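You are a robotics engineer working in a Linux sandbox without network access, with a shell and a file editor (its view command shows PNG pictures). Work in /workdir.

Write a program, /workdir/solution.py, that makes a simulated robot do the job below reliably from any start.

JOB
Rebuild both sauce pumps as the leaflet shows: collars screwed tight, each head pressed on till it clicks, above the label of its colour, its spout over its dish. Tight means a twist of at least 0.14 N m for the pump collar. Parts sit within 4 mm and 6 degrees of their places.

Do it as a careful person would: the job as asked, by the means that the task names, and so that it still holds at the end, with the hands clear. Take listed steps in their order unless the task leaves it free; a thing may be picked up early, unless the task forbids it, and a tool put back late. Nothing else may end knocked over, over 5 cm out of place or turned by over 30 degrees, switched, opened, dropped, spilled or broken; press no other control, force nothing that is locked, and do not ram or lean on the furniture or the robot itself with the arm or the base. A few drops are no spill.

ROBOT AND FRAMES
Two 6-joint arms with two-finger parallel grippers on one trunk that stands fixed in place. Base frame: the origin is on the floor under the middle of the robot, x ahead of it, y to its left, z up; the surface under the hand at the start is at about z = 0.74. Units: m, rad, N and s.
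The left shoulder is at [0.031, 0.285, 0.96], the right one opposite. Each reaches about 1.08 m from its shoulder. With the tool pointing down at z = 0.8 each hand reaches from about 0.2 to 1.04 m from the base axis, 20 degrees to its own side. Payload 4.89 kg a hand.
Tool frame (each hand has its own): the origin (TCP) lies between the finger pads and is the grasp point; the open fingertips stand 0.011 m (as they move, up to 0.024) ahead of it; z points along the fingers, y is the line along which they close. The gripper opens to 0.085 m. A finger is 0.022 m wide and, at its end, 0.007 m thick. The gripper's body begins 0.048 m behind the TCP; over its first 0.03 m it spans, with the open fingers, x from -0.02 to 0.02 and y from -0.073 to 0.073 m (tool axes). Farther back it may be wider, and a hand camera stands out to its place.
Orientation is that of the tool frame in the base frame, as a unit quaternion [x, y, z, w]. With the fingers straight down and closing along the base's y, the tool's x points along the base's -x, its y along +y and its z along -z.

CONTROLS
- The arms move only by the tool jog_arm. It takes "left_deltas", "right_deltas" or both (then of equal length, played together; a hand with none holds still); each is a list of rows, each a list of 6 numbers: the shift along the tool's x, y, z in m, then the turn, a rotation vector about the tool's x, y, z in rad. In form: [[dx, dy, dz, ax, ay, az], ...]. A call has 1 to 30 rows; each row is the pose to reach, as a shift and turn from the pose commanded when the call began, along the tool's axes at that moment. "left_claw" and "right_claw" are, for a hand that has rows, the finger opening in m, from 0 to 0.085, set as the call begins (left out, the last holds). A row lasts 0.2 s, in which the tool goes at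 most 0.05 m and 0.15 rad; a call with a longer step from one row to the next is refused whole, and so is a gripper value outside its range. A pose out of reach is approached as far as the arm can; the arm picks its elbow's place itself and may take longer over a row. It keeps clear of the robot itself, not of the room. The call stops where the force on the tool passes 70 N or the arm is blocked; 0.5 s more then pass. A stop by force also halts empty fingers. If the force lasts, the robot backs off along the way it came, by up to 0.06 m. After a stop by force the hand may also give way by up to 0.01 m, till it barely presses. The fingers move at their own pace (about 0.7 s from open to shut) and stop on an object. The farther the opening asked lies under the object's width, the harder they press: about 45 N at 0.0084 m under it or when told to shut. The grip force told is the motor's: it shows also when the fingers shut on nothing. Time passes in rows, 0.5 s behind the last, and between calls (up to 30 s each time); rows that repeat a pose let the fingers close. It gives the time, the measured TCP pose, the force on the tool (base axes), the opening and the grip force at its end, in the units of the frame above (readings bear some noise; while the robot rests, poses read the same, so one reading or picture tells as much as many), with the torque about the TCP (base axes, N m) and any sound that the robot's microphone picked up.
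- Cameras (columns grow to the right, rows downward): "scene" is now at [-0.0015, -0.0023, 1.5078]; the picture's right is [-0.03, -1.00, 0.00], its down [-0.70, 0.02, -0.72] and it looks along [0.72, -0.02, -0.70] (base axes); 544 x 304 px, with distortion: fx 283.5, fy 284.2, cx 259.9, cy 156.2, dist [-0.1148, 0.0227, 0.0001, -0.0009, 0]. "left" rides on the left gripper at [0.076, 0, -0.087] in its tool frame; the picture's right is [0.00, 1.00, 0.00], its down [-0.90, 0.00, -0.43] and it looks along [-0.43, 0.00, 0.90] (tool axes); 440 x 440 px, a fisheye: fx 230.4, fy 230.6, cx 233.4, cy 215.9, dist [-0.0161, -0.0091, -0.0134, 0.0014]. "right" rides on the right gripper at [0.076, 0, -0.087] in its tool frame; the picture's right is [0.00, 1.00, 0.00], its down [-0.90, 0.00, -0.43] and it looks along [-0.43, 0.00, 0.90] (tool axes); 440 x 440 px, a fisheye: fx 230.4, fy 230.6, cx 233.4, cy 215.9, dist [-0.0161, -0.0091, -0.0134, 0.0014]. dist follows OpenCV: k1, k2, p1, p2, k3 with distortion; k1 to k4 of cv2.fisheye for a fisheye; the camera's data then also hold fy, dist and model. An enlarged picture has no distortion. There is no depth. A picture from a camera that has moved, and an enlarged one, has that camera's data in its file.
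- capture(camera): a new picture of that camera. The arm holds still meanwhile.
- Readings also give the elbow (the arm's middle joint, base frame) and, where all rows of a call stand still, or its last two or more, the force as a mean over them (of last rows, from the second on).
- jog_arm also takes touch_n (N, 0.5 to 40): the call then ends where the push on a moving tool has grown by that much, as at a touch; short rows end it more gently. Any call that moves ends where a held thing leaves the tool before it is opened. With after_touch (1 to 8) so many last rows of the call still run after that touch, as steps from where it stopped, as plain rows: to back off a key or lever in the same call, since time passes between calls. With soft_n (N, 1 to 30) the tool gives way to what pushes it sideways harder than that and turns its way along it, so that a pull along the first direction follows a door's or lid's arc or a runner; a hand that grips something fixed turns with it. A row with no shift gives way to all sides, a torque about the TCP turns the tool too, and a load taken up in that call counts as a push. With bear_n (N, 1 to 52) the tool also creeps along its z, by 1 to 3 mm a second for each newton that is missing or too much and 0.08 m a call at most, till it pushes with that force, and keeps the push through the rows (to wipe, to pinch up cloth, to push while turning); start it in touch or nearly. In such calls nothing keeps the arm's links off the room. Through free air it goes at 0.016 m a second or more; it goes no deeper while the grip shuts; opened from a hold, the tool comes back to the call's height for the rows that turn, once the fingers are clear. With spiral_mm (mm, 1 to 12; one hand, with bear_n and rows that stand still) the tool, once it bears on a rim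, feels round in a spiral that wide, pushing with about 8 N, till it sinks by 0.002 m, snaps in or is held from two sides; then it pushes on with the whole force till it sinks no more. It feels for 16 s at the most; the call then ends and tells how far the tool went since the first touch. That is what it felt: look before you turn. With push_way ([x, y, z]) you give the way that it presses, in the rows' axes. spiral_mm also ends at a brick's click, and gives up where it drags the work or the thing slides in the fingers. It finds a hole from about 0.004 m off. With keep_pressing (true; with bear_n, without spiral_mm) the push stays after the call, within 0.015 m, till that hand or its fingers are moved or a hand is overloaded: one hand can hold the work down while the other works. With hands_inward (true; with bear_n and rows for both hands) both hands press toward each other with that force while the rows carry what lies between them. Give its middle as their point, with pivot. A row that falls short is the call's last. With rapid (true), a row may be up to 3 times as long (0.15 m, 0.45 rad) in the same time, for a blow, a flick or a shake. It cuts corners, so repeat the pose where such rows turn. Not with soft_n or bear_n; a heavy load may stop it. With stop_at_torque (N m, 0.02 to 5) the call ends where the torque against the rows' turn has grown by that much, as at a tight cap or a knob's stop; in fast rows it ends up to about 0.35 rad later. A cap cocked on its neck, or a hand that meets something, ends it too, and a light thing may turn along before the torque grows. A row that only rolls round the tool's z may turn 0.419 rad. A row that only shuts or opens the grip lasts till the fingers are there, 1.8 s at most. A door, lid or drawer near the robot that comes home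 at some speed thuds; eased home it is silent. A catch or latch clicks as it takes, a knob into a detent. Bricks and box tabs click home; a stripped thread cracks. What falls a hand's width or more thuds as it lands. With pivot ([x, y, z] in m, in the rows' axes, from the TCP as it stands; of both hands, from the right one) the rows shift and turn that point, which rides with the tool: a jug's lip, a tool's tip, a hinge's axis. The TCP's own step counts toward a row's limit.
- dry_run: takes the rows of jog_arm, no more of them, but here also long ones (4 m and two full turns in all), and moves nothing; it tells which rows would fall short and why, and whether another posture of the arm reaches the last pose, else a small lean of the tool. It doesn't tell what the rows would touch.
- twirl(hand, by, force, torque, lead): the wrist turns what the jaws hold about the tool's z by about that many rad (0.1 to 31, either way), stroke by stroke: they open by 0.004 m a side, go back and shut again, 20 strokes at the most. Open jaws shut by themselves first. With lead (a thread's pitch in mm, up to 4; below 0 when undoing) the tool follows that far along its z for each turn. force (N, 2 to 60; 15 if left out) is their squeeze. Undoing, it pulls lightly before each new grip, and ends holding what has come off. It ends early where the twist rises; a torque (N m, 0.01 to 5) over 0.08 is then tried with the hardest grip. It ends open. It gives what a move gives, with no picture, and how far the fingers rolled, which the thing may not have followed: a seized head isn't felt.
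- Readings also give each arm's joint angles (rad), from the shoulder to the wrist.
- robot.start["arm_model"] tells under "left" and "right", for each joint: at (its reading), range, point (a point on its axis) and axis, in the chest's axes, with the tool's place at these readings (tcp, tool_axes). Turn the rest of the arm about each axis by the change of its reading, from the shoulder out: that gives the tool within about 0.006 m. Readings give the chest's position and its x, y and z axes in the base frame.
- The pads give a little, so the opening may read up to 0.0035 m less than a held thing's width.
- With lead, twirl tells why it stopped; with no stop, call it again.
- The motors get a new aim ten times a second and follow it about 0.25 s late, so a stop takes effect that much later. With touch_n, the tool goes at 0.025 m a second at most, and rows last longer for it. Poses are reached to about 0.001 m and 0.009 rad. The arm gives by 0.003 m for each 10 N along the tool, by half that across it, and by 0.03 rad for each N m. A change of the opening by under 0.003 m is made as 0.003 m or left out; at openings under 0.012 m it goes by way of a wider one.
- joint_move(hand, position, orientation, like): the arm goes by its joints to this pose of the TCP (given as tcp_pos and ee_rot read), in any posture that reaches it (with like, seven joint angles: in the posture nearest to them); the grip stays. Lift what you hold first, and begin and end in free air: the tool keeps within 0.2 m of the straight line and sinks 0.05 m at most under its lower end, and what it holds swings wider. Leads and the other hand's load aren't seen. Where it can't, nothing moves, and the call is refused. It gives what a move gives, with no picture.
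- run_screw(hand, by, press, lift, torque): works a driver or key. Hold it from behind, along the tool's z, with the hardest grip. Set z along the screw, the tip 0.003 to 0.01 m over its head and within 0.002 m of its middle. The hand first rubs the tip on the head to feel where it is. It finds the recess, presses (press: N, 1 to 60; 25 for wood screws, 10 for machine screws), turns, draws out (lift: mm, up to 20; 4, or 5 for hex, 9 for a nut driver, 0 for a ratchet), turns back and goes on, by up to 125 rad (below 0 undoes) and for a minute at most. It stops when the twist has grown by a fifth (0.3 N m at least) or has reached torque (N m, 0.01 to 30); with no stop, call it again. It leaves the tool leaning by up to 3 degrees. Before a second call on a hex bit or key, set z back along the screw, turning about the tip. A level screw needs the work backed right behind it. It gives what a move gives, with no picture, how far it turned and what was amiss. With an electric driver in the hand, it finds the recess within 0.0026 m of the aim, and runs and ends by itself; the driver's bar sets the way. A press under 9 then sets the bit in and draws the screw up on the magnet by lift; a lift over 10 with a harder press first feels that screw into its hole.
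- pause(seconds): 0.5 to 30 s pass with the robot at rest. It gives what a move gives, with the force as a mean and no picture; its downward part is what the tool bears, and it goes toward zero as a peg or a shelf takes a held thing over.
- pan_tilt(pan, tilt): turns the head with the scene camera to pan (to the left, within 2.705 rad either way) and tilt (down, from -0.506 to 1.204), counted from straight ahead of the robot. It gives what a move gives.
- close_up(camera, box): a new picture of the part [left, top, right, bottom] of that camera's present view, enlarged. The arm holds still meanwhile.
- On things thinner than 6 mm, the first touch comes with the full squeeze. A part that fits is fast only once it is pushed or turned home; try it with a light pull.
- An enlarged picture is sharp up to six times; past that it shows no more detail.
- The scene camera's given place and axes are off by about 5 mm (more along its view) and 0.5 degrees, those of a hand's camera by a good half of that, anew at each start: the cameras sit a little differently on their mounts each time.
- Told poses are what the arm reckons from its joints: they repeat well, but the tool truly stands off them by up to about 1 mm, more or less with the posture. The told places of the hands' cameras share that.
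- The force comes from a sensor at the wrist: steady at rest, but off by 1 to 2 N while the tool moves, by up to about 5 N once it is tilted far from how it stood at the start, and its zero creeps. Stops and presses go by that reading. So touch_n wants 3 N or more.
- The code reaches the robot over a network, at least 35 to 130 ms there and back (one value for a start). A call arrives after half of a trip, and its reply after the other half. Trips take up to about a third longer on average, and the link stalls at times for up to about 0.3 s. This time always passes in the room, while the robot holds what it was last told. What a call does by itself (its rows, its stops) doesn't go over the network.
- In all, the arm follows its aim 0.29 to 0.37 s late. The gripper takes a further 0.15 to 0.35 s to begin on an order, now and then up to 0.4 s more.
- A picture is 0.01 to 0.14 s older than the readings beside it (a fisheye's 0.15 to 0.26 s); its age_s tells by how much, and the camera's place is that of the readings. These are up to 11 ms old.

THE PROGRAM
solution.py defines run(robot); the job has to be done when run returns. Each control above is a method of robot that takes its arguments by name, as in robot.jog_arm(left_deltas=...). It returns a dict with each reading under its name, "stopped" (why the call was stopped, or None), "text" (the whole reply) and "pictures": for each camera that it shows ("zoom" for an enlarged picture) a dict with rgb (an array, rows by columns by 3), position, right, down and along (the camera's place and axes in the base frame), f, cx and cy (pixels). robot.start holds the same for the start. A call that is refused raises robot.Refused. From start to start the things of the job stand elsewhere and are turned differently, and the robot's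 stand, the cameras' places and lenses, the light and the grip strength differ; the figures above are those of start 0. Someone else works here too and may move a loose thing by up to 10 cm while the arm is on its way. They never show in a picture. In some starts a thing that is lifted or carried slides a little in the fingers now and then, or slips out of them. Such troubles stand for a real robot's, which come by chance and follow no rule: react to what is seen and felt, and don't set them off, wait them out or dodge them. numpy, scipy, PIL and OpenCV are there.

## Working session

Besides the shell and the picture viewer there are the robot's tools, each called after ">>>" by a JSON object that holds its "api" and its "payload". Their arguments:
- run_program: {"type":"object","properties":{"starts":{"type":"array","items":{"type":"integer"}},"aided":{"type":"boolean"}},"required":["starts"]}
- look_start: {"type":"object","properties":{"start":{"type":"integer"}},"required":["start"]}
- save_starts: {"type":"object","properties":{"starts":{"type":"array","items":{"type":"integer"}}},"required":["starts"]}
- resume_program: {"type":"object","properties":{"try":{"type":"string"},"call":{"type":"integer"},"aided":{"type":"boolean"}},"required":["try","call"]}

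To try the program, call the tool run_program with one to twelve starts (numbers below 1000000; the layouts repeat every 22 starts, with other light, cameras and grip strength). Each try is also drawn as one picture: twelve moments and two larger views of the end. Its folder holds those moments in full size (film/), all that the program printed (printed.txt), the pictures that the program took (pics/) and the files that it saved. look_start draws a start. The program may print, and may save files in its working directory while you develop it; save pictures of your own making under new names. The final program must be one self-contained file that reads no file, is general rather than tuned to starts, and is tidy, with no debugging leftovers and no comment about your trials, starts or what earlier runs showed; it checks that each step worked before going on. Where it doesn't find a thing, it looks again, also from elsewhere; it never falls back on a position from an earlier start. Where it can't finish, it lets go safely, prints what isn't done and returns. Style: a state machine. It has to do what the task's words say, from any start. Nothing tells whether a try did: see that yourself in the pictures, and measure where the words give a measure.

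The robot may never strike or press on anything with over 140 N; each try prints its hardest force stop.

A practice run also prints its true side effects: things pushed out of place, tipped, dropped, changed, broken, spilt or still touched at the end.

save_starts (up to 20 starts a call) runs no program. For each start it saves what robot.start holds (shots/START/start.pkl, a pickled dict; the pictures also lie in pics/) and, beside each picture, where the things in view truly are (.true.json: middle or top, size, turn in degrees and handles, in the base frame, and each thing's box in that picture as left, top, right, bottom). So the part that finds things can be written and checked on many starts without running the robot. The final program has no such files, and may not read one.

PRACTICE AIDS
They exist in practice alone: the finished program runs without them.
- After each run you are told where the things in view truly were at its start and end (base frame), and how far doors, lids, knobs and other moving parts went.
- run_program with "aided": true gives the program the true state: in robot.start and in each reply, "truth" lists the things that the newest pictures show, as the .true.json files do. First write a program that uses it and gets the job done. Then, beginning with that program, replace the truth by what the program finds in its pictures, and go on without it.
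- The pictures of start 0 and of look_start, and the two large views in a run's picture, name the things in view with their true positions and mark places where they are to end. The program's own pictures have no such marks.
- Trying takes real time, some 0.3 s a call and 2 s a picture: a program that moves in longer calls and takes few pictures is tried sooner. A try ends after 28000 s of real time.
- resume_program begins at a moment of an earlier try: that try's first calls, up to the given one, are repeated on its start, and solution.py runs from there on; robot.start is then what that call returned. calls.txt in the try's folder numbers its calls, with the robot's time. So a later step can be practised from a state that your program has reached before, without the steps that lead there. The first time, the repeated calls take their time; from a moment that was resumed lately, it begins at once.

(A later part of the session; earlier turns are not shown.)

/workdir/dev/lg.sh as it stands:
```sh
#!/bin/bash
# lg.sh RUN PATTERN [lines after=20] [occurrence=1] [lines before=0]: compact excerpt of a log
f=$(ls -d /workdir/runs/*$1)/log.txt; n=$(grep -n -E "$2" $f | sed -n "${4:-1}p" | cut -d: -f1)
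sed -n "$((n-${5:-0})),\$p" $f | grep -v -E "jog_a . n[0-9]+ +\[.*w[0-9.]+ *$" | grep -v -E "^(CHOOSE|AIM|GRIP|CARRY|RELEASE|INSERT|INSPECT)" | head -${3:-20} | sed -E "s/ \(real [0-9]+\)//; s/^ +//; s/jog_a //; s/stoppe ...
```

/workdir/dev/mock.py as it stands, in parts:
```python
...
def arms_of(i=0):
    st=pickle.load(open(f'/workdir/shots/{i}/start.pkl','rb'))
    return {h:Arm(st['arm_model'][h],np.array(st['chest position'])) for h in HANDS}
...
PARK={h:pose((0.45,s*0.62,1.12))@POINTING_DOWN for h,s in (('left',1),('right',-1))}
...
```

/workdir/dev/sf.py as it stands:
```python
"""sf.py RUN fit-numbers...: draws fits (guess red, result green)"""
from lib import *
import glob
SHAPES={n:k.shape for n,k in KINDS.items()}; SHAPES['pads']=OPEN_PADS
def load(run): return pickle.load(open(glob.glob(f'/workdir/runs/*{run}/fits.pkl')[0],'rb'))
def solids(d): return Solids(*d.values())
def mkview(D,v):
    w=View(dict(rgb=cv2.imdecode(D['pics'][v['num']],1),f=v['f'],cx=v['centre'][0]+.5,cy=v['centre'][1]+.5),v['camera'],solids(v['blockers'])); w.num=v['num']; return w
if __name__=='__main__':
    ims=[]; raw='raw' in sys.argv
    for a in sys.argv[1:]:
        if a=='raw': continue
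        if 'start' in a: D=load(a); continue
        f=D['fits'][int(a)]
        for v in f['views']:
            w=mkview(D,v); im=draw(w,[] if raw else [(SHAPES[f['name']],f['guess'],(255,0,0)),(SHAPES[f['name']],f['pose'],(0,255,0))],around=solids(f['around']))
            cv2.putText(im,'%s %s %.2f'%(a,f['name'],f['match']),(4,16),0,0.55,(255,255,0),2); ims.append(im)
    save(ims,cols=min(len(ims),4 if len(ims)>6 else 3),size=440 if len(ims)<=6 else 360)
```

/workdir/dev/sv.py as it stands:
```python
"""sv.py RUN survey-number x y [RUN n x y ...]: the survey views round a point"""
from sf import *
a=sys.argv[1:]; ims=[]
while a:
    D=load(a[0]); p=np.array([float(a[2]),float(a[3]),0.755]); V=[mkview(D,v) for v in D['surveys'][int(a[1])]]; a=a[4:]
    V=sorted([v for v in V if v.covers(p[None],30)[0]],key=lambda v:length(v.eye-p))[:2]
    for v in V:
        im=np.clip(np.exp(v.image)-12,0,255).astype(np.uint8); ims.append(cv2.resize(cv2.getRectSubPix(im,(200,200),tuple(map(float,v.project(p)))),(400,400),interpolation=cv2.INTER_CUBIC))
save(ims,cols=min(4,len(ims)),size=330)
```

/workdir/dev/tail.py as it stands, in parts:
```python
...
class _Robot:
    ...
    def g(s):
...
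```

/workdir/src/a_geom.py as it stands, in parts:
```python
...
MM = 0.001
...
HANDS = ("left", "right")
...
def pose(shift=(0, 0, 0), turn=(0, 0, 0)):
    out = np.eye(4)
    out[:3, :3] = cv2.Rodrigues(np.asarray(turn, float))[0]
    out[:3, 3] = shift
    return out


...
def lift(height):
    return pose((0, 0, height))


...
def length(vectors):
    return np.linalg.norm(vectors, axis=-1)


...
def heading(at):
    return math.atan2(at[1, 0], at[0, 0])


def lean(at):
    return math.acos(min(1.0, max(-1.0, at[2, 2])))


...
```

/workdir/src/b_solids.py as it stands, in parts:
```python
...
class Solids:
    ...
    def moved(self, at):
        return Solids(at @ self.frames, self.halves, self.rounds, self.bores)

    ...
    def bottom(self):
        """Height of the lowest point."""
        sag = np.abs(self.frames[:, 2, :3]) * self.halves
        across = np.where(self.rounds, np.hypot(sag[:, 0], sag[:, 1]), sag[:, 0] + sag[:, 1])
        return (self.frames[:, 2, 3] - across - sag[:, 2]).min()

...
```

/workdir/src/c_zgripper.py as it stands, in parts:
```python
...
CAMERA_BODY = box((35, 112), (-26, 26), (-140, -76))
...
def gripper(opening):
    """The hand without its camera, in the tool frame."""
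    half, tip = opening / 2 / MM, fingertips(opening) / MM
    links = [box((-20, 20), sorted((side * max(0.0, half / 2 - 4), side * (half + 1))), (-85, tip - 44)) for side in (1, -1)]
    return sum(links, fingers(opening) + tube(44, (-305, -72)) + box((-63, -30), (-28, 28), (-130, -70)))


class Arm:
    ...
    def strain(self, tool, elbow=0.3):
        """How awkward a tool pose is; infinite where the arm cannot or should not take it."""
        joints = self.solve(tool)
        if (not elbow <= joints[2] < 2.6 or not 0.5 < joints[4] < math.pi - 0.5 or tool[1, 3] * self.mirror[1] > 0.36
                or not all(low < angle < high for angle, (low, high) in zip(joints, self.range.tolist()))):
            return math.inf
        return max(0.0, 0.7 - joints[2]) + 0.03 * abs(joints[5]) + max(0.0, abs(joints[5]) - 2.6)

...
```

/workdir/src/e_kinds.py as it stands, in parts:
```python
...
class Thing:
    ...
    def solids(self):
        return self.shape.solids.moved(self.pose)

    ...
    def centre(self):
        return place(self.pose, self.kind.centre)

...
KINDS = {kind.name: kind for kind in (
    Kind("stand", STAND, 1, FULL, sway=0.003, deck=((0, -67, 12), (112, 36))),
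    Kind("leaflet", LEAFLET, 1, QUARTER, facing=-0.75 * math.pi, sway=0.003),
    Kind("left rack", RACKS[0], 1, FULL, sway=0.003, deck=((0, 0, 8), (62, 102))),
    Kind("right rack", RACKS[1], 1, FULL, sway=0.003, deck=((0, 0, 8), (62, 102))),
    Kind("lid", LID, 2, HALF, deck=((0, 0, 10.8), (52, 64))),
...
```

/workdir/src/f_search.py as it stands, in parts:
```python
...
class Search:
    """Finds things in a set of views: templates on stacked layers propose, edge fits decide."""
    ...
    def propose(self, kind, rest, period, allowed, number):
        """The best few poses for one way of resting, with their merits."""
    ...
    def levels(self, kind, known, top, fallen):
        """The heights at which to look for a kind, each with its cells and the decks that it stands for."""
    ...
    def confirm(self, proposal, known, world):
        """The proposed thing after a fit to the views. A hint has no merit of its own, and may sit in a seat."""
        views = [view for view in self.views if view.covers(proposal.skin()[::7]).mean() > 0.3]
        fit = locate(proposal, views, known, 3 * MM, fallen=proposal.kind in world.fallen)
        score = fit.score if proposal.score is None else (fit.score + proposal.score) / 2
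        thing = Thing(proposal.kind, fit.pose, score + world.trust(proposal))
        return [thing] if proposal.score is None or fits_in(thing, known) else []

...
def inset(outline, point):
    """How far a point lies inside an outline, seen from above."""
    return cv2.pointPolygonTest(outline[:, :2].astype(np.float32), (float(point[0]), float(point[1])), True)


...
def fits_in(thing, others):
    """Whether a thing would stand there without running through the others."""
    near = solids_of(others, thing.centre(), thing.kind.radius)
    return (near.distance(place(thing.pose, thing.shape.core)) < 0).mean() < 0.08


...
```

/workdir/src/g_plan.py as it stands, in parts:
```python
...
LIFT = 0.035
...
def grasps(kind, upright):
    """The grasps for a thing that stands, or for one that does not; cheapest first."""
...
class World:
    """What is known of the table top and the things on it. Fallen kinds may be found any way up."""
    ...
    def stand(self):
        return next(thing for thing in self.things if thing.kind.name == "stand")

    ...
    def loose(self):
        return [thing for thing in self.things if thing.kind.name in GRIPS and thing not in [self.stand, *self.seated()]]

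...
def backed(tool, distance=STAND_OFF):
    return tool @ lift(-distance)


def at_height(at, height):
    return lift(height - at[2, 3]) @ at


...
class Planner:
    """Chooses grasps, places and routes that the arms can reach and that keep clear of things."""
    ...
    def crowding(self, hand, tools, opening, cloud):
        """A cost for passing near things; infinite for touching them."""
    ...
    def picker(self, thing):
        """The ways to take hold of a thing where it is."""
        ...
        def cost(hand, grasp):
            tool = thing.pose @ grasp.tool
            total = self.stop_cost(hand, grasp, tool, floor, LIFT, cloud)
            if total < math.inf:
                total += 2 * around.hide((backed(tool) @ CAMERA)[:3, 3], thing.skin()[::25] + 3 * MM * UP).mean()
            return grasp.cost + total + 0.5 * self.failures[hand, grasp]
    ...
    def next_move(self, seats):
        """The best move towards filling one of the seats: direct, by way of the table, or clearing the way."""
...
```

```bash
cd /workdir && cat > dev/tl.sh <<'EOF'
#!/bin/bash
# tl.sh RUN from-pattern occurrence lines : timeline of drops, surveys, plans
f=$(ls -d /workdir/runs/*$1)/log.txt; n=$(grep -n -E "$2" $f | sed -n "${3:-1}p" | cut -d: -f1)
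sed -n "$n,\$p" $f | grep -E "DROP|found:|TROUBLE|^APPROACH" | head -${4:-12} | sed -E "s/ \(real [0-9]+\)//; s/^ +//; s/ of the (left|right) pump//g; s/ pump//g; s/pump //g; s/valve ball \[[^]]*\] tilt [0-9]+(; |$)//g; s/APPROACH/A/; s/TROUBLE Trouble//" | cut -c1-${W:-230}
EOF
chmod +x dev/tl.sh; echo == 28; dev/tl.sh 017_start28 "DROP spring" 1 12; echo == 30; dev/tl.sh 017_start30 "DROP spring" 1 8; echo == 11;  dev/tl.sh 017_start11 "DROP red" 1 30;
```

```text
== 28
DROP spring [1015 -193 35] stand-rel [210 230 35]
!! ('practice drop of spring')
found: red head [662 -389 763] 0.60 FALSE; cream head [622 396 757] 0.58 lying; spring [1055 -306 751] 0.39 lying | true: spring [1055 -307 751] tilt 90; cream head [621 399 753] tilt 75
A 810s spring left pitch -30 at [1077 210 740] -> spring [843 88 784] cost 2.02
!! ('there is no way to fit the spring')
found: red head [663 -390 763] 0.61 FALSE; cream head [622 395 757] 0.55 lying; spring [1056 -306 751] 0.32 lying | true: spring [1055 -307 751] tilt 90; cream head [621 399 753] tilt 75
!! ('there is no way to fit the spring')
found: red head [665 -390 763] 0.59 FALSE; cream head [622 396 757] 0.58 lying; spring [1010 697 765] 0.27 FALSE | true: spring [1055 -307 751] tilt 90 MISSED; cream head [621 399 753] tilt 75
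A 921s spring left pitch -20 at [1010 697 740] -> spring [833 -23 785] cost 1.00
!! ('the spring is not where it was')
found: red head [662 -390 763] 0.59 FALSE; cream head [622 396 757] 0.58 lying; spring [820 -85 876] 0.26 FALSE | true: spring [1055 -307 751] tilt 90 MISSED; cream head [621 399 753] tilt 75
A 971s spring right pitch -10 at [827 -89 853] -> spring [834 -23 785] cost 0.47
== 30
DROP spring [842 117 165] stand-rel [-52 66 165]
!! ('practice drop of spring')
found: spring [680 -36 751] 0.27 FALSE | true: spring [922 29 751] tilt 90 MISSED; 
A 650s spring right pitch 10 at [658 -410 740] -> spring [826 6 784] cost 0.47
!! ('there is no way to fit the spring')
found: spring [1032 701 765] 0.28 FALSE | true: spring [922 29 751] tilt 90 MISSED; 
A 715s spring left pitch -30 at [1032 700 740] -> spring [813 117 784] cost 1.16
!! ('the spring is not where it was')
== 11
DROP red head [852 -193 207] stand-rel [86 36 207]
!! ('practice drop of red head')
found: red head [815 -394 757] 0.57 FALSE | true: spring [851 -162 810] tilt 180
A 926s cream head right pitch -10 at [667 71 741] -> cream head [850 -50 917] cost 0.47
A 976s red head right pitch -30 at [862 -388 751] -> red head [851 -162 917] cost 0.99
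DROP red head [850 -161 206] stand-rel [56 35 207]
!! ('practice drop of red head')
!! ('the red head is not where it was')
found: red head [682 -170 757] 0.56 FALSE | true: spring [851 -162 810] tilt 180
A 1041s red head right pitch -60 at [654 -131 751] -> None [687 44 751] cost 2.41
found: red head [711 86 757] 0.56 FALSE | true: spring [851 -162 810] tilt 180
A 1108s red head right pitch -20 at [689 44 751] -> red head [851 -162 917] cost 0.92
A 1127s red head right pitch -20 at [687 44 751] -> red head [851 -162 917] cost 1.35
DROP red head [631 -111 45] stand-rel [3 -184 45]
!! ('practice drop of red head')
found: red head [607 -13 763] 0.32 FALSE | true: spring [851 -162 810] tilt 180
A 1185s red head left pitch -126 at [648 -3 786] -> None [678 104 813] cost 4.66
!! ('the red head is not in the fingers')
found: red head [679 -20 763] 0.37 FALSE | true: spring [851 -162 810] tilt 180
A 1242s red head left pitch -126 at [640 -37 786] -> None [678 104 828] cost 4.63
found: red head [705 137 754] 0.62 FALSE | true: spring [851 -162 810] tilt 180
A 1312s red head left pitch -50 at [660 119 750] -> None [710 85 740] cost 1.50
!! ('the left arm was stopped: stopped in row 3 (left hand): the held thing left the tool; the commanded pose is now the measured one')
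found: red head [709 17 763] 0.35 FALSE | true: spring [851 -162 810] tilt 180
A 1366s red head left pitch -126 at [720 57 787] -> None [678 104 828] cost 4.61
found: red head [623 44 759] 0.50 FALSE | true: spring [851 -162 810] tilt 180
A 1433s red head left pitch -74 at [638 90 761] -> None [743 82 761] cost 2.14
found: red head [696 85 757] 0.48 FALSE | true: spring [851 -162 810] tilt 180
A 1497s red head right pitch -30 at [743 80 756] -> red head [851 -162 917] cost 1.84
A 1517s red head left pitch -40 at [741 81 762] -> None [695 85 740] cost 1.29
```

```bash
cd /workdir && echo == 19; dev/tl.sh 017_start19 "DROP barrel" 1 22; dev/tl.sh 017_start19 "DROP red" 1 3; grep -B8 "DROP red" runs/017_start19/log.txt | cut -c1-170; grep -h DROP runs/017_start*/log.txt | awk '{print $2,$3,$4,$5,$6}' | tr '\n' ';'
```

```text
== 19
DROP barrel [813 -65 145] stand-rel [-16 49 145]
!! ('practice drop of barrel')
found: barrel [1100 154 756] 0.36 FALSE | true: barrel [800 -13 910] tilt 0 MISSED
!! ('there is no way to fit the barrel')
found: barrel [747 313 765] 0.34 FALSE | true: barrel [800 -13 910] tilt 0 MISSED
A 404s barrel left pitch 50 at [808 312 764] -> None [800 -215 740] cost 2.01
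!! ('the barrel is not in the fingers')
found:  | true: 
A 462s barrel left pitch -10 at [800 -13 849] -> barrel [844 -36 761] cost 0.78
DROP barrel [815 -66 146] stand-rel [-16 51 147]
!! ('practice drop of barrel')
found: barrel [703 -97 866] 0.37 FALSE | true: barrel [793 -23 910] tilt 0 MISSED
A 524s barrel left pitch -40 at [729 -151 872] -> None [800 -215 740] cost 1.82
!! ('the barrel is not in the fingers')
found:  | true: 
A 589s barrel left pitch -20 at [793 -23 849] -> barrel [844 -36 761] cost 0.88
A 644s ball left pitch 0 at [664 344 739] -> ball [743 -84 767] cost 0.93
A 676s ball right pitch -10 at [975 -376 739] -> ball [844 -36 767] cost 1.38
A 714s spring right pitch 0 at [880 -434 741] -> spring [743 -84 785] cost 0.38
A 746s spring right pitch -10 at [691 183 740] -> spring [844 -36 785] cost 0.52
A 780s piston left pitch 0 at [619 252 739] -> piston [743 -84 835] cost 0.14
A 811s piston right pitch -10 at [967 -459 740] -> piston [844 -36 835] cost 0.28
DROP red head [714 -85 206] stand-rel [84 24 207]
!! ('practice drop of red head')
found: red head [729 -44 941] 0.12 FALSE | true: red head [187 -422 23] tilt 180 MISSED
    fit281 red head [690] m0.55 n111 d [0.5 -0.1 -0.0] [-0.8 -1.2 -2.0] at [646.4 -221.1 -0.4] err[-0.2 0.2 -0.4] yaw -142.7/-143.0 tilt 0.4/0
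GRIP 1354s (real 1354) 
      #691 1358s jog_a r n8 {'touch_n': 6.0} [646.1 -222.3 792.7] F [-0.1 0.1 0.1] T [-0.03 0.01 0.00] w52.8  
      #692 1360s jog_a r n1 {'right_claw': 0.0} [646.1 -222.3 792.7] F [-0.3 -0.1 -0.1] T [-0.03 -0.05 0.00] w39.5  
      #693 1361s jog_a r n3  [672.7 -221.4 828.3] F [-1.2 -0.3 -0.4] T [0.04 -0.18 0.00] w39.5  
CARRY 1361s (real 1358) 
      #694 1367s jog_a r n14  [713.8 -84.8 1000.9] F [-0.9 0.1 -1.0] T [-0.03 -0.12 -0.01] w39.5  
      #695 1369s jog_a r n3 {'right_claw': 0.052000000000000005} [713.9 -85.0 999.9] F [-0.4 0.0 -0.6] T [-0.04 -0.07 0.00] w52.2  ['heard: thud']
  DROP red head [714 -85 206] stand-rel [84 24 207]
collar [817 69 121] stand-rel;red head [852 -193 207];red head [850 -161 206];red head [631 -111 45];red head [787 -153 207];dish [737 -68 35] stand-rel;spring [886 37 165] stand-rel;spring [762 -75 51] stand-rel;piston [776 85 165] stand-rel;barrel [813 -65 145] stand-rel;barrel [815 -66 146] stand-rel;piston [977 -327 35] stand-rel;piston [978 -358 35] stand-rel;piston [891 -58 175] stand-rel;red head [714 -85 206];cream head [880 2 208];barrel [823 -162 145] stand-rel;spring [820 72 122] stand-rel;spring [811 65 145] stand-rel;barrel [863 -24 146] stand-rel;barrel [927 -91 43] stand-rel;ball [702 -43 77] stand-rel;spring [1015 -193 35] stand-rel;dish [690 50 78] stand-rel;dish [681 106 34] stand-rel;spring [842 117 165] stand-rel;dish [740 -123 120] stand-rel;lid [820 -168 157] stand-rel;lid [730 -198 127] stand-rel;dish [729 67 119] stand-rel;dish [821 102 120] stand-rel;
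```

```bash
cd /workdir && dev/tl.sh 017_start11 "DROP red" 4 5; cd dev && python sv.py 017_start11 -1 0.73 -0.17 017_start30 3 0.922 0.029 017_start28 -1 1.055 -0.307 017_start19 4 0.8 -0.013
```

```text
DROP red head [787 -153 207] stand-rel [46 -29 207]
!! ('practice drop of red head')
found: red head [1014 -751 763] 0.32 FALSE | true: drip dish [756 -168 765] tilt 11; spring [851 -162 810] tilt 180
A 1608s red head right pitch -20 at [974 -761 737] -> red head [852 -162 918] cost 0.94
!! ('the red head is not where it was')
```

View /workdir/pics/m.png

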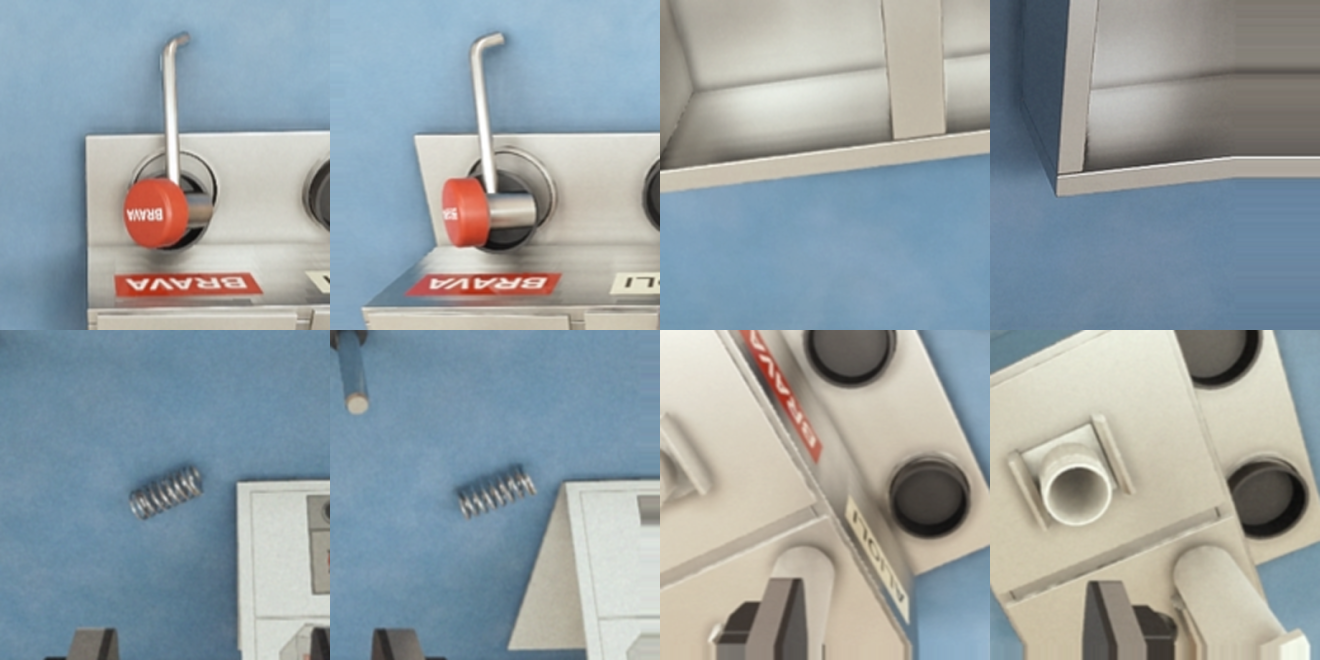

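```bash
cd /workdir && for f in runs/01[4-7]_start*/log.txt; do awk -v f=$f '/^APPROACH/{a=$5" "$6" "$7" "$8" "$9" "$10" "$11" "$12} /^[A-Z_]+ [0-9]+s/{st=$1} /#[0-9]+ .*left the tool|#[0-9]+ .*held thing/{print substr(f,6,11),st,a,"|",$0}' $f; done | sed -E 's/ +#[0-9]+ [0-9]+s jog_a [lr]//; s/ F \[.*\] w/ w/; s/\(left hand\)|\(right hand\)//; s/: the held thing.*//' | cut -c1-170
```

```text
014_start3/ GRIP cream head left pitch -10 at [633 278 | n3  [634.5 276.8 828.9] w0.0 stopped in row 3 
014_start4/ CARRY barrel right pitch -10 at [698 -426 740] | n13  [867.4 3.8 1007.7] w0.0 stopped in row 12 
015_start10 CARRY piston right pitch 0 at [936 -336 741] | n17  [897.7 -339.1 983.9] w0.0 stopped in row 4 
015_start10 GRIP piston left pitch -74 at [674 197 754] | n3  [633.0 132.1 803.4] w0.0 stopped in row 3 
015_start10 GRIP piston right pitch -74 at [659 -162 755] | n3  [618.3 -98.1 805.5] w0.0 stopped in row 3 
015_start10 AIM piston left pitch 74 at [694 171 754] | n3  [618.3 160.0 790.4] w0.0 stopped in row 3 
015_start10 GRIP piston right pitch 74 at [705 182 754] | n3  [637.3 145.9 804.5] w0.0 stopped in row 3 
015_start10 GRIP piston left pitch 74 at [695 160 754] | n3  [618.5 159.8 804.0] w0.0 stopped in row 3 
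015_start10 GRIP piston right pitch -74 at [691 163 753] | n3  [613.1 160.8 804.3] w0.0 stopped in row 3 
015_start10 GRIP piston right pitch 74 at [690 181 754] | n3  [622.7 145.1 804.8] w0.0 stopped in row 3 
015_start10 GRIP piston left pitch -74 at [674 197 755] | n3  [633.2 132.7 803.5] w0.0 stopped in row 3 
015_start5/ AIM piston left pitch -60 at [674 -88 753] | n23  [631.9 -114.2 841.6] w0.0 stopped in row 23 
015_start5/ GRIP cream head left pitch 0 at [646 430 | n3  [645.4 431.1 828.5] w27.6 stopped in row 3 
016_start2/ GRIP barrel right pitch 0 at [897 -424 740] | n3  [897.4 -424.1 895.9] w0.0 stopped in row 3 
016_start2/ GRIP barrel right pitch 0 at [898 -424 740] | n3  [897.7 -423.8 896.4] w0.0 stopped in row 3 
016_start2/ CARRY cream head left pitch 0 at [701 490 | n23  [726.3 286.5 1029.0] w0.0 stopped in row 11 
016_start3/ GRIP red head right pitch 0 at [748 -503 | n3  [747.4 -503.0 827.5] w0.0 stopped in row 3 
016_start4/ GRIP piston left pitch 0 at [749 412 748] | n3  [748.5 412.1 870.3] w0.0 stopped in row 3 
016_start4/ CARRY piston left pitch 0 at [750 411 748] | n15  [821.5 230.0 991.4] w0.0 stopped in row 9 
016_start4/ GRIP piston left pitch -40 at [659 17 753] | n3  [627.3 -30.8 802.2] w0.0 stopped in row 3 
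016_start4/ GRIP piston left pitch 0 at [635 -19 740] | n3  [637.0 -18.7 862.9] w0.0 stopped in row 3 
016_start4/ CARRY red head right pitch -10 at [819 -333 | n15  [831.5 -143.3 927.6] w0.0 stopped in row 8 
017_start11 GRIP red head left pitch -50 at [660 119 | n3  [696.0 93.9 809.9] w0.0 stopped in row 3 
```

```bash
cd /workdir/dev && cat > pl.py <<'EOF'
"""pl.py RUN survey#: rebuild the world of a survey"""
from sf import *
from mock import arms_of,PARK,carried
def world_at(D,n):
    W=World(); W.things=[Thing(KINDS[k],T,s) for k,T,s in D['worlds'][n][0]]; W.top=D['worlds'][n][1]; W.seats[-1].kind=KINDS['red head']
    for s in W.seats:
        c=[t for t in W.loose() if t.kind is s.kind and length((t.pose-at_height(W.stand.pose@s.offset,s.home))[:3,3])<.006]
        if c: s.part,s.done=c[0],True
    return W
if __name__=='__main__':
    D=load(sys.argv[1]); W=world_at(D,int(sys.argv[2])); P=Planner(W,arms_of())
    op=[s for s in W.seats if not s.done]; op=[s for s in op if s.step==op[0].step]
    for t in W.loose():
        if any(s.kind is t.kind for s in op):
            pk=P.picker(t); ok=[(pk.cost(h,g),h,g) for g in pk.grasps for h in HANDS if pk.cost(h,g)<math.inf]
            print(t.kind.name,(t.centre()*1000).round(),t.pose[:3,2],len(ok),sorted({(h[0],round(math.degrees(g.pitch))) for c,h,g in ok}))
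    t0=time.time(); p=P.next_move(op); print(p and (p.thing.kind.name,p.hand,math.degrees(p.grasp.pitch),p.seat and str(p.seat),p.goal[:3,3],lean(p.goal),p.cost),time.time()-t0)
EOF
export OMP_NUM_THREADS=1; grep -c found: ../runs/017_start28/log.txt; grep -n -E "found:|DROP" ../runs/017_start28/log.txt | cut -c1-40 | head -12 | tr '\n' ' '; python pl.py 017_start28 6
```

```text
23
7:  found: red head [665 -390 763] 0.54  23:  found: red head [665 -389 763] 0.58 37:  found: red head [662 -389 763] 0.59 51:  found: red head [664 -390 763] 0.58 211:  DROP barrel [863 -24 146] stand-re 218:  found: red head [665 -390 763] 0.5 245:  found: red head [662 -389 763] 0.5 264:  DROP barrel [927 -91 43] stand-rel 271:  found: red head [666 -390 763] 0.5 379:  DROP ball [702 -43 77] stand-rel [ 386:  found: red head [665 -389 763] 0.5 465:  DROP spring [1015 -193 35] stand-r barrel [ 890. -192.  760.] [-0.4  -0.92  0.05] 122 [('l', -90), ('l', 90), ('r', -90), ('r', -74), ('r', -60), ('r', -50), ('r', -40), ('r', 50), ('r', 60), ('r', 74), ('r', 90), ('r', 109)]
('barrel', 'right', -49.84732817638162, None, array([ 0.73, -0.15,  0.74]), 0.0, np.float64(2.7932639157863504)) 1.1624641418457031
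```

```bash
cd /workdir/dev && export OMP_NUM_THREADS=1; python pl.py 017_start28 9;  python - <<'EOF'
from pl import *
D=load('017_start28'); W=world_at(D,9); P=Planner(W,arms_of())
t=[t for t in W.loose() if t.kind.name=='spring'][0]; print([(k.kind.name,(k.centre()*1000).round()) for k in W.things if k.kind.radius>.1])
cloud=W.cloud(t); floor=t.solids().bottom(); cloud=cloud[cloud[:,2]>floor+.002]; why=Counter()
for g in grasps(t.kind,False):
    tool=t.pose@g.tool; a=P.arms['right']
    if tool[2,2]>-.4: continue
    r='head' if (gripper(g.width)+CAMERA_BODY).moved(tool).bottom()-floor<MM else 'fits' if not g.fits else 'reach' if a.strain(tool)==math.inf else 'reach2' if max(a.strain(backed(tool)),a.strain(lift(LIFT)@tool))==math.inf else 'crowd' if P.crowding('right',[tool,backed(tool),lift(LIFT)@tool],g.opening,cloud)==math.inf else 'ok'
    why[r,round(math.degrees(g.pitch))]+=1
print(sorted((k,v) for k,v in why.items() if k[0] not in('head',)))
EOF
```

```text
spring [1056. -307.  751.] [-0.52  0.85  0.  ] 0 []
None 0.3791542053222656
[('stand', array([802.,  35., 792.])), ('leaflet', array([1142.,  -45.,  872.])), ('left rack', array([791., 403., 757.])), ('right rack', array([ 792., -305.,  756.]))]
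[(('crowd', -74), 1), (('crowd', 74), 1), (('fits', 149), 2), (('reach', -126), 1), (('reach', -109), 4), (('reach', -90), 9), (('reach', -74), 3), (('reach', -60), 1), (('reach', -50), 1), (('reach', -40), 1), (('reach', -30), 2), (('reach', 50), 1), (('reach', 60), 1), (('reach', 74), 3), (('reach', 90), 9), (('reach', 109), 4), (('reach', 126), 1), (('reach', 138), 1)]
```

```bash
cd /workdir && dev/lg.sh 017_start11 "APPROACH 1185s" 16; dev/lg.sh 017_start11 "APPROACH 1312s" 16 | tail -5
```

```text
APPROACH 1185s red head left pitch -126 at [648 -3 786] -> None [678 104 813]
fit318 red head [594] m0.28 n140 d [-0.5 0.6 -0.2] [-0.2 -0.4 -0.7] at [647.1 -3.0 46.0] 
fit319 red head [594] m0.27 n140 d [-0.1 -1.4 -0.1] [-0.2 -0.4 2.2] at [647.1 -3.1 46.0] 
fit320 red head [594] m0.12 n102 d [2.7 2.5 -0.5] [-1.5 4.9 1.8] at [650.1 -0.2 -4.3] 
fit321 red head [594, 596] m0.29 n280 d [-0.3 0.6 -0.4] [-0.1 -0.9 -0.5] at [646.9 -3.0 46.1] 
fit322 red head [594, 596] m0.28 n281 d [-0.7 0.6 -0.5] [-0.0 -1.0 -0.5] at [646.8 -3.1 46.1] 
fit323 red head [594, 596] m0.12 n214 d [-8.9 -1.4 -2.4] [-0.6 -1.4 1.4] at [638.7 -4.3 -1.7] 
#598 1216s l n8 {t6.0} [652.9 6.2 763.9] F [-0.1 1.3 0.4] w54.1  
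#599 1218s l n1 {0.0} [653.0 6.2 764.0] F [-0.2 0.5 0.4] w0.0  
!! TROUBLE Trouble('the red head is not in the fingers')
RECOVER 1218s red head left pitch -126 at [647 -3 786] -> None [678 104 813]
#600 1219s pause r n0 {'seconds': 1.0} [451.1 -621.1 1118.7] F [-0.3 0.1 0.4] w52.8  
#601 1221s l n1 {0.052000000000000005} [653.0 6.2 764.0] F [-0.1 0.6 0.5] w52.5  
SURVEY 1222s 
found: red head [679 -20 763] 0.37 FALSE | true: valve ball [850 -51 775] tilt 44; valve ball [852 -163 775] tilt 156; spring [851 -162 810] tilt 180
APPROACH 1242s red head left pitch -126 at [640 -37 786] -> None [678 104 828]
#678 1344s l n1 {0.052000000000000005} [696.0 93.9 809.8] F [1.0 -1.6 0.6] w51.8  
SURVEY 1345s 
found: red head [709 17 763] 0.35 FALSE | true: valve ball [850 -51 775] tilt 44; valve ball [852 -163 775] tilt 156; spring [851 -162 810] tilt 180
APPROACH 1366s red head left pitch -126 at [720 57 787] -> None [678 104 828]
fit337 red head [707] m0.28 n139 d [0.1 -0.4 -0.1] [-1.3 0.5 0.2] at [720.1 58.1 45.8] 
```

```bash
cd /workdir/dev && python sf.py 017_start11 321 337 raw && cp ../pics/m.png ../pics/m1.png && python sf.py 017_start11 321 337 && python -c "
import cv2,numpy as np
a=cv2.imread('../pics/m1.png');b=cv2.imread('../pics/m.png');cv2.imwrite('../pics/m.png',np.vstack([a,b]))"
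```

```text
(no output)
```

View /workdir/pics/m.png

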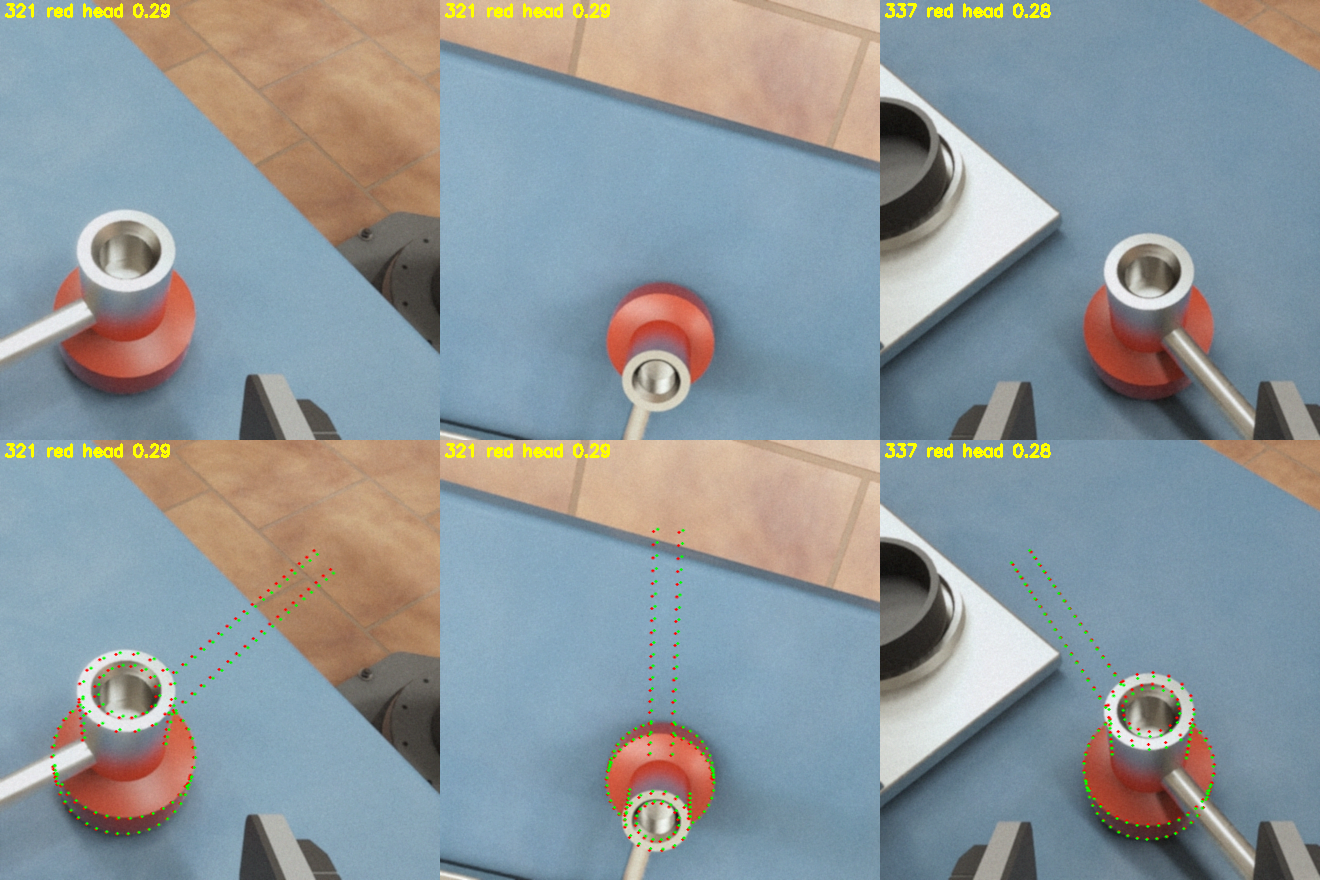

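```bash
cd /workdir/dev && grep -n "found:" ../runs/017_start11/log.txt | awk '{print NR-1,$3,$4,$5,$6,$7,$8}' | sed -n 5,13p | tr '\n' ';'; echo; cat > t6.py <<'EOF'
from pl import *
D=load(sys.argv[1]); n=int(sys.argv[2]); W=world_at(D,n); k=KINDS[sys.argv[3]]; V=[mkview(D,v) for v in D['surveys'][n]]
S=Search(V,(0.5,-0.78),(1.3,0.78)); known=[t for t in W.things if t.kind is not k]; W.fallen={k}
lv=S.levels(k,known,W.top,True); rest,period=k.rests[int(sys.argv[4])]
for t in S.propose(k,rest,period,lv[0][1],8):
    c=S.confirm(t,known,W); print((t.pose[:3,3]*1000).round(),'hd %.0f'%math.degrees(heading(t.pose)),'%.2f'%t.score,fits_in(t,known),'%.3f'%inset(W.top,t.centre()),['%.2f'%x.score for x in c])
EOF
export OMP_NUM_THREADS=1; python t6.py 017_start11 7 "red head" 3
```

```text
4 red head [815 -394 757] 0.57;5 red head [682 -170 757] 0.56;6 red head [711 86 757] 0.56;7 red head [607 -13 763] 0.32;8 red head [679 -20 763] 0.37;9 red head [705 137 754] 0.62;10 red head [709 17 763] 0.35;11 red head [623 44 759] 0.50;12 red head [696 85 757] 0.48;
[1079. -769.  786.] hd 93 0.40 True -0.023 ['0.30']
[1106. -780.  786.] hd 90 0.38 True -0.032 ['0.28']
[ 763. -769.  786.] hd 93 0.38 True -0.023 ['0.28']
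[1079. -768.  786.] hd 56 0.37 True 0.004 ['0.28']
[ 685. -769.  786.] hd 93 0.37 True -0.023 ['0.26']
[ 750. -772.  786.] hd 90 0.37 True -0.024 ['0.27']
[ 781. -769.  786.] hd 93 0.37 True -0.023 ['0.27']
[1060. -780.  786.] hd 90 0.36 True -0.032 ['0.28']
```

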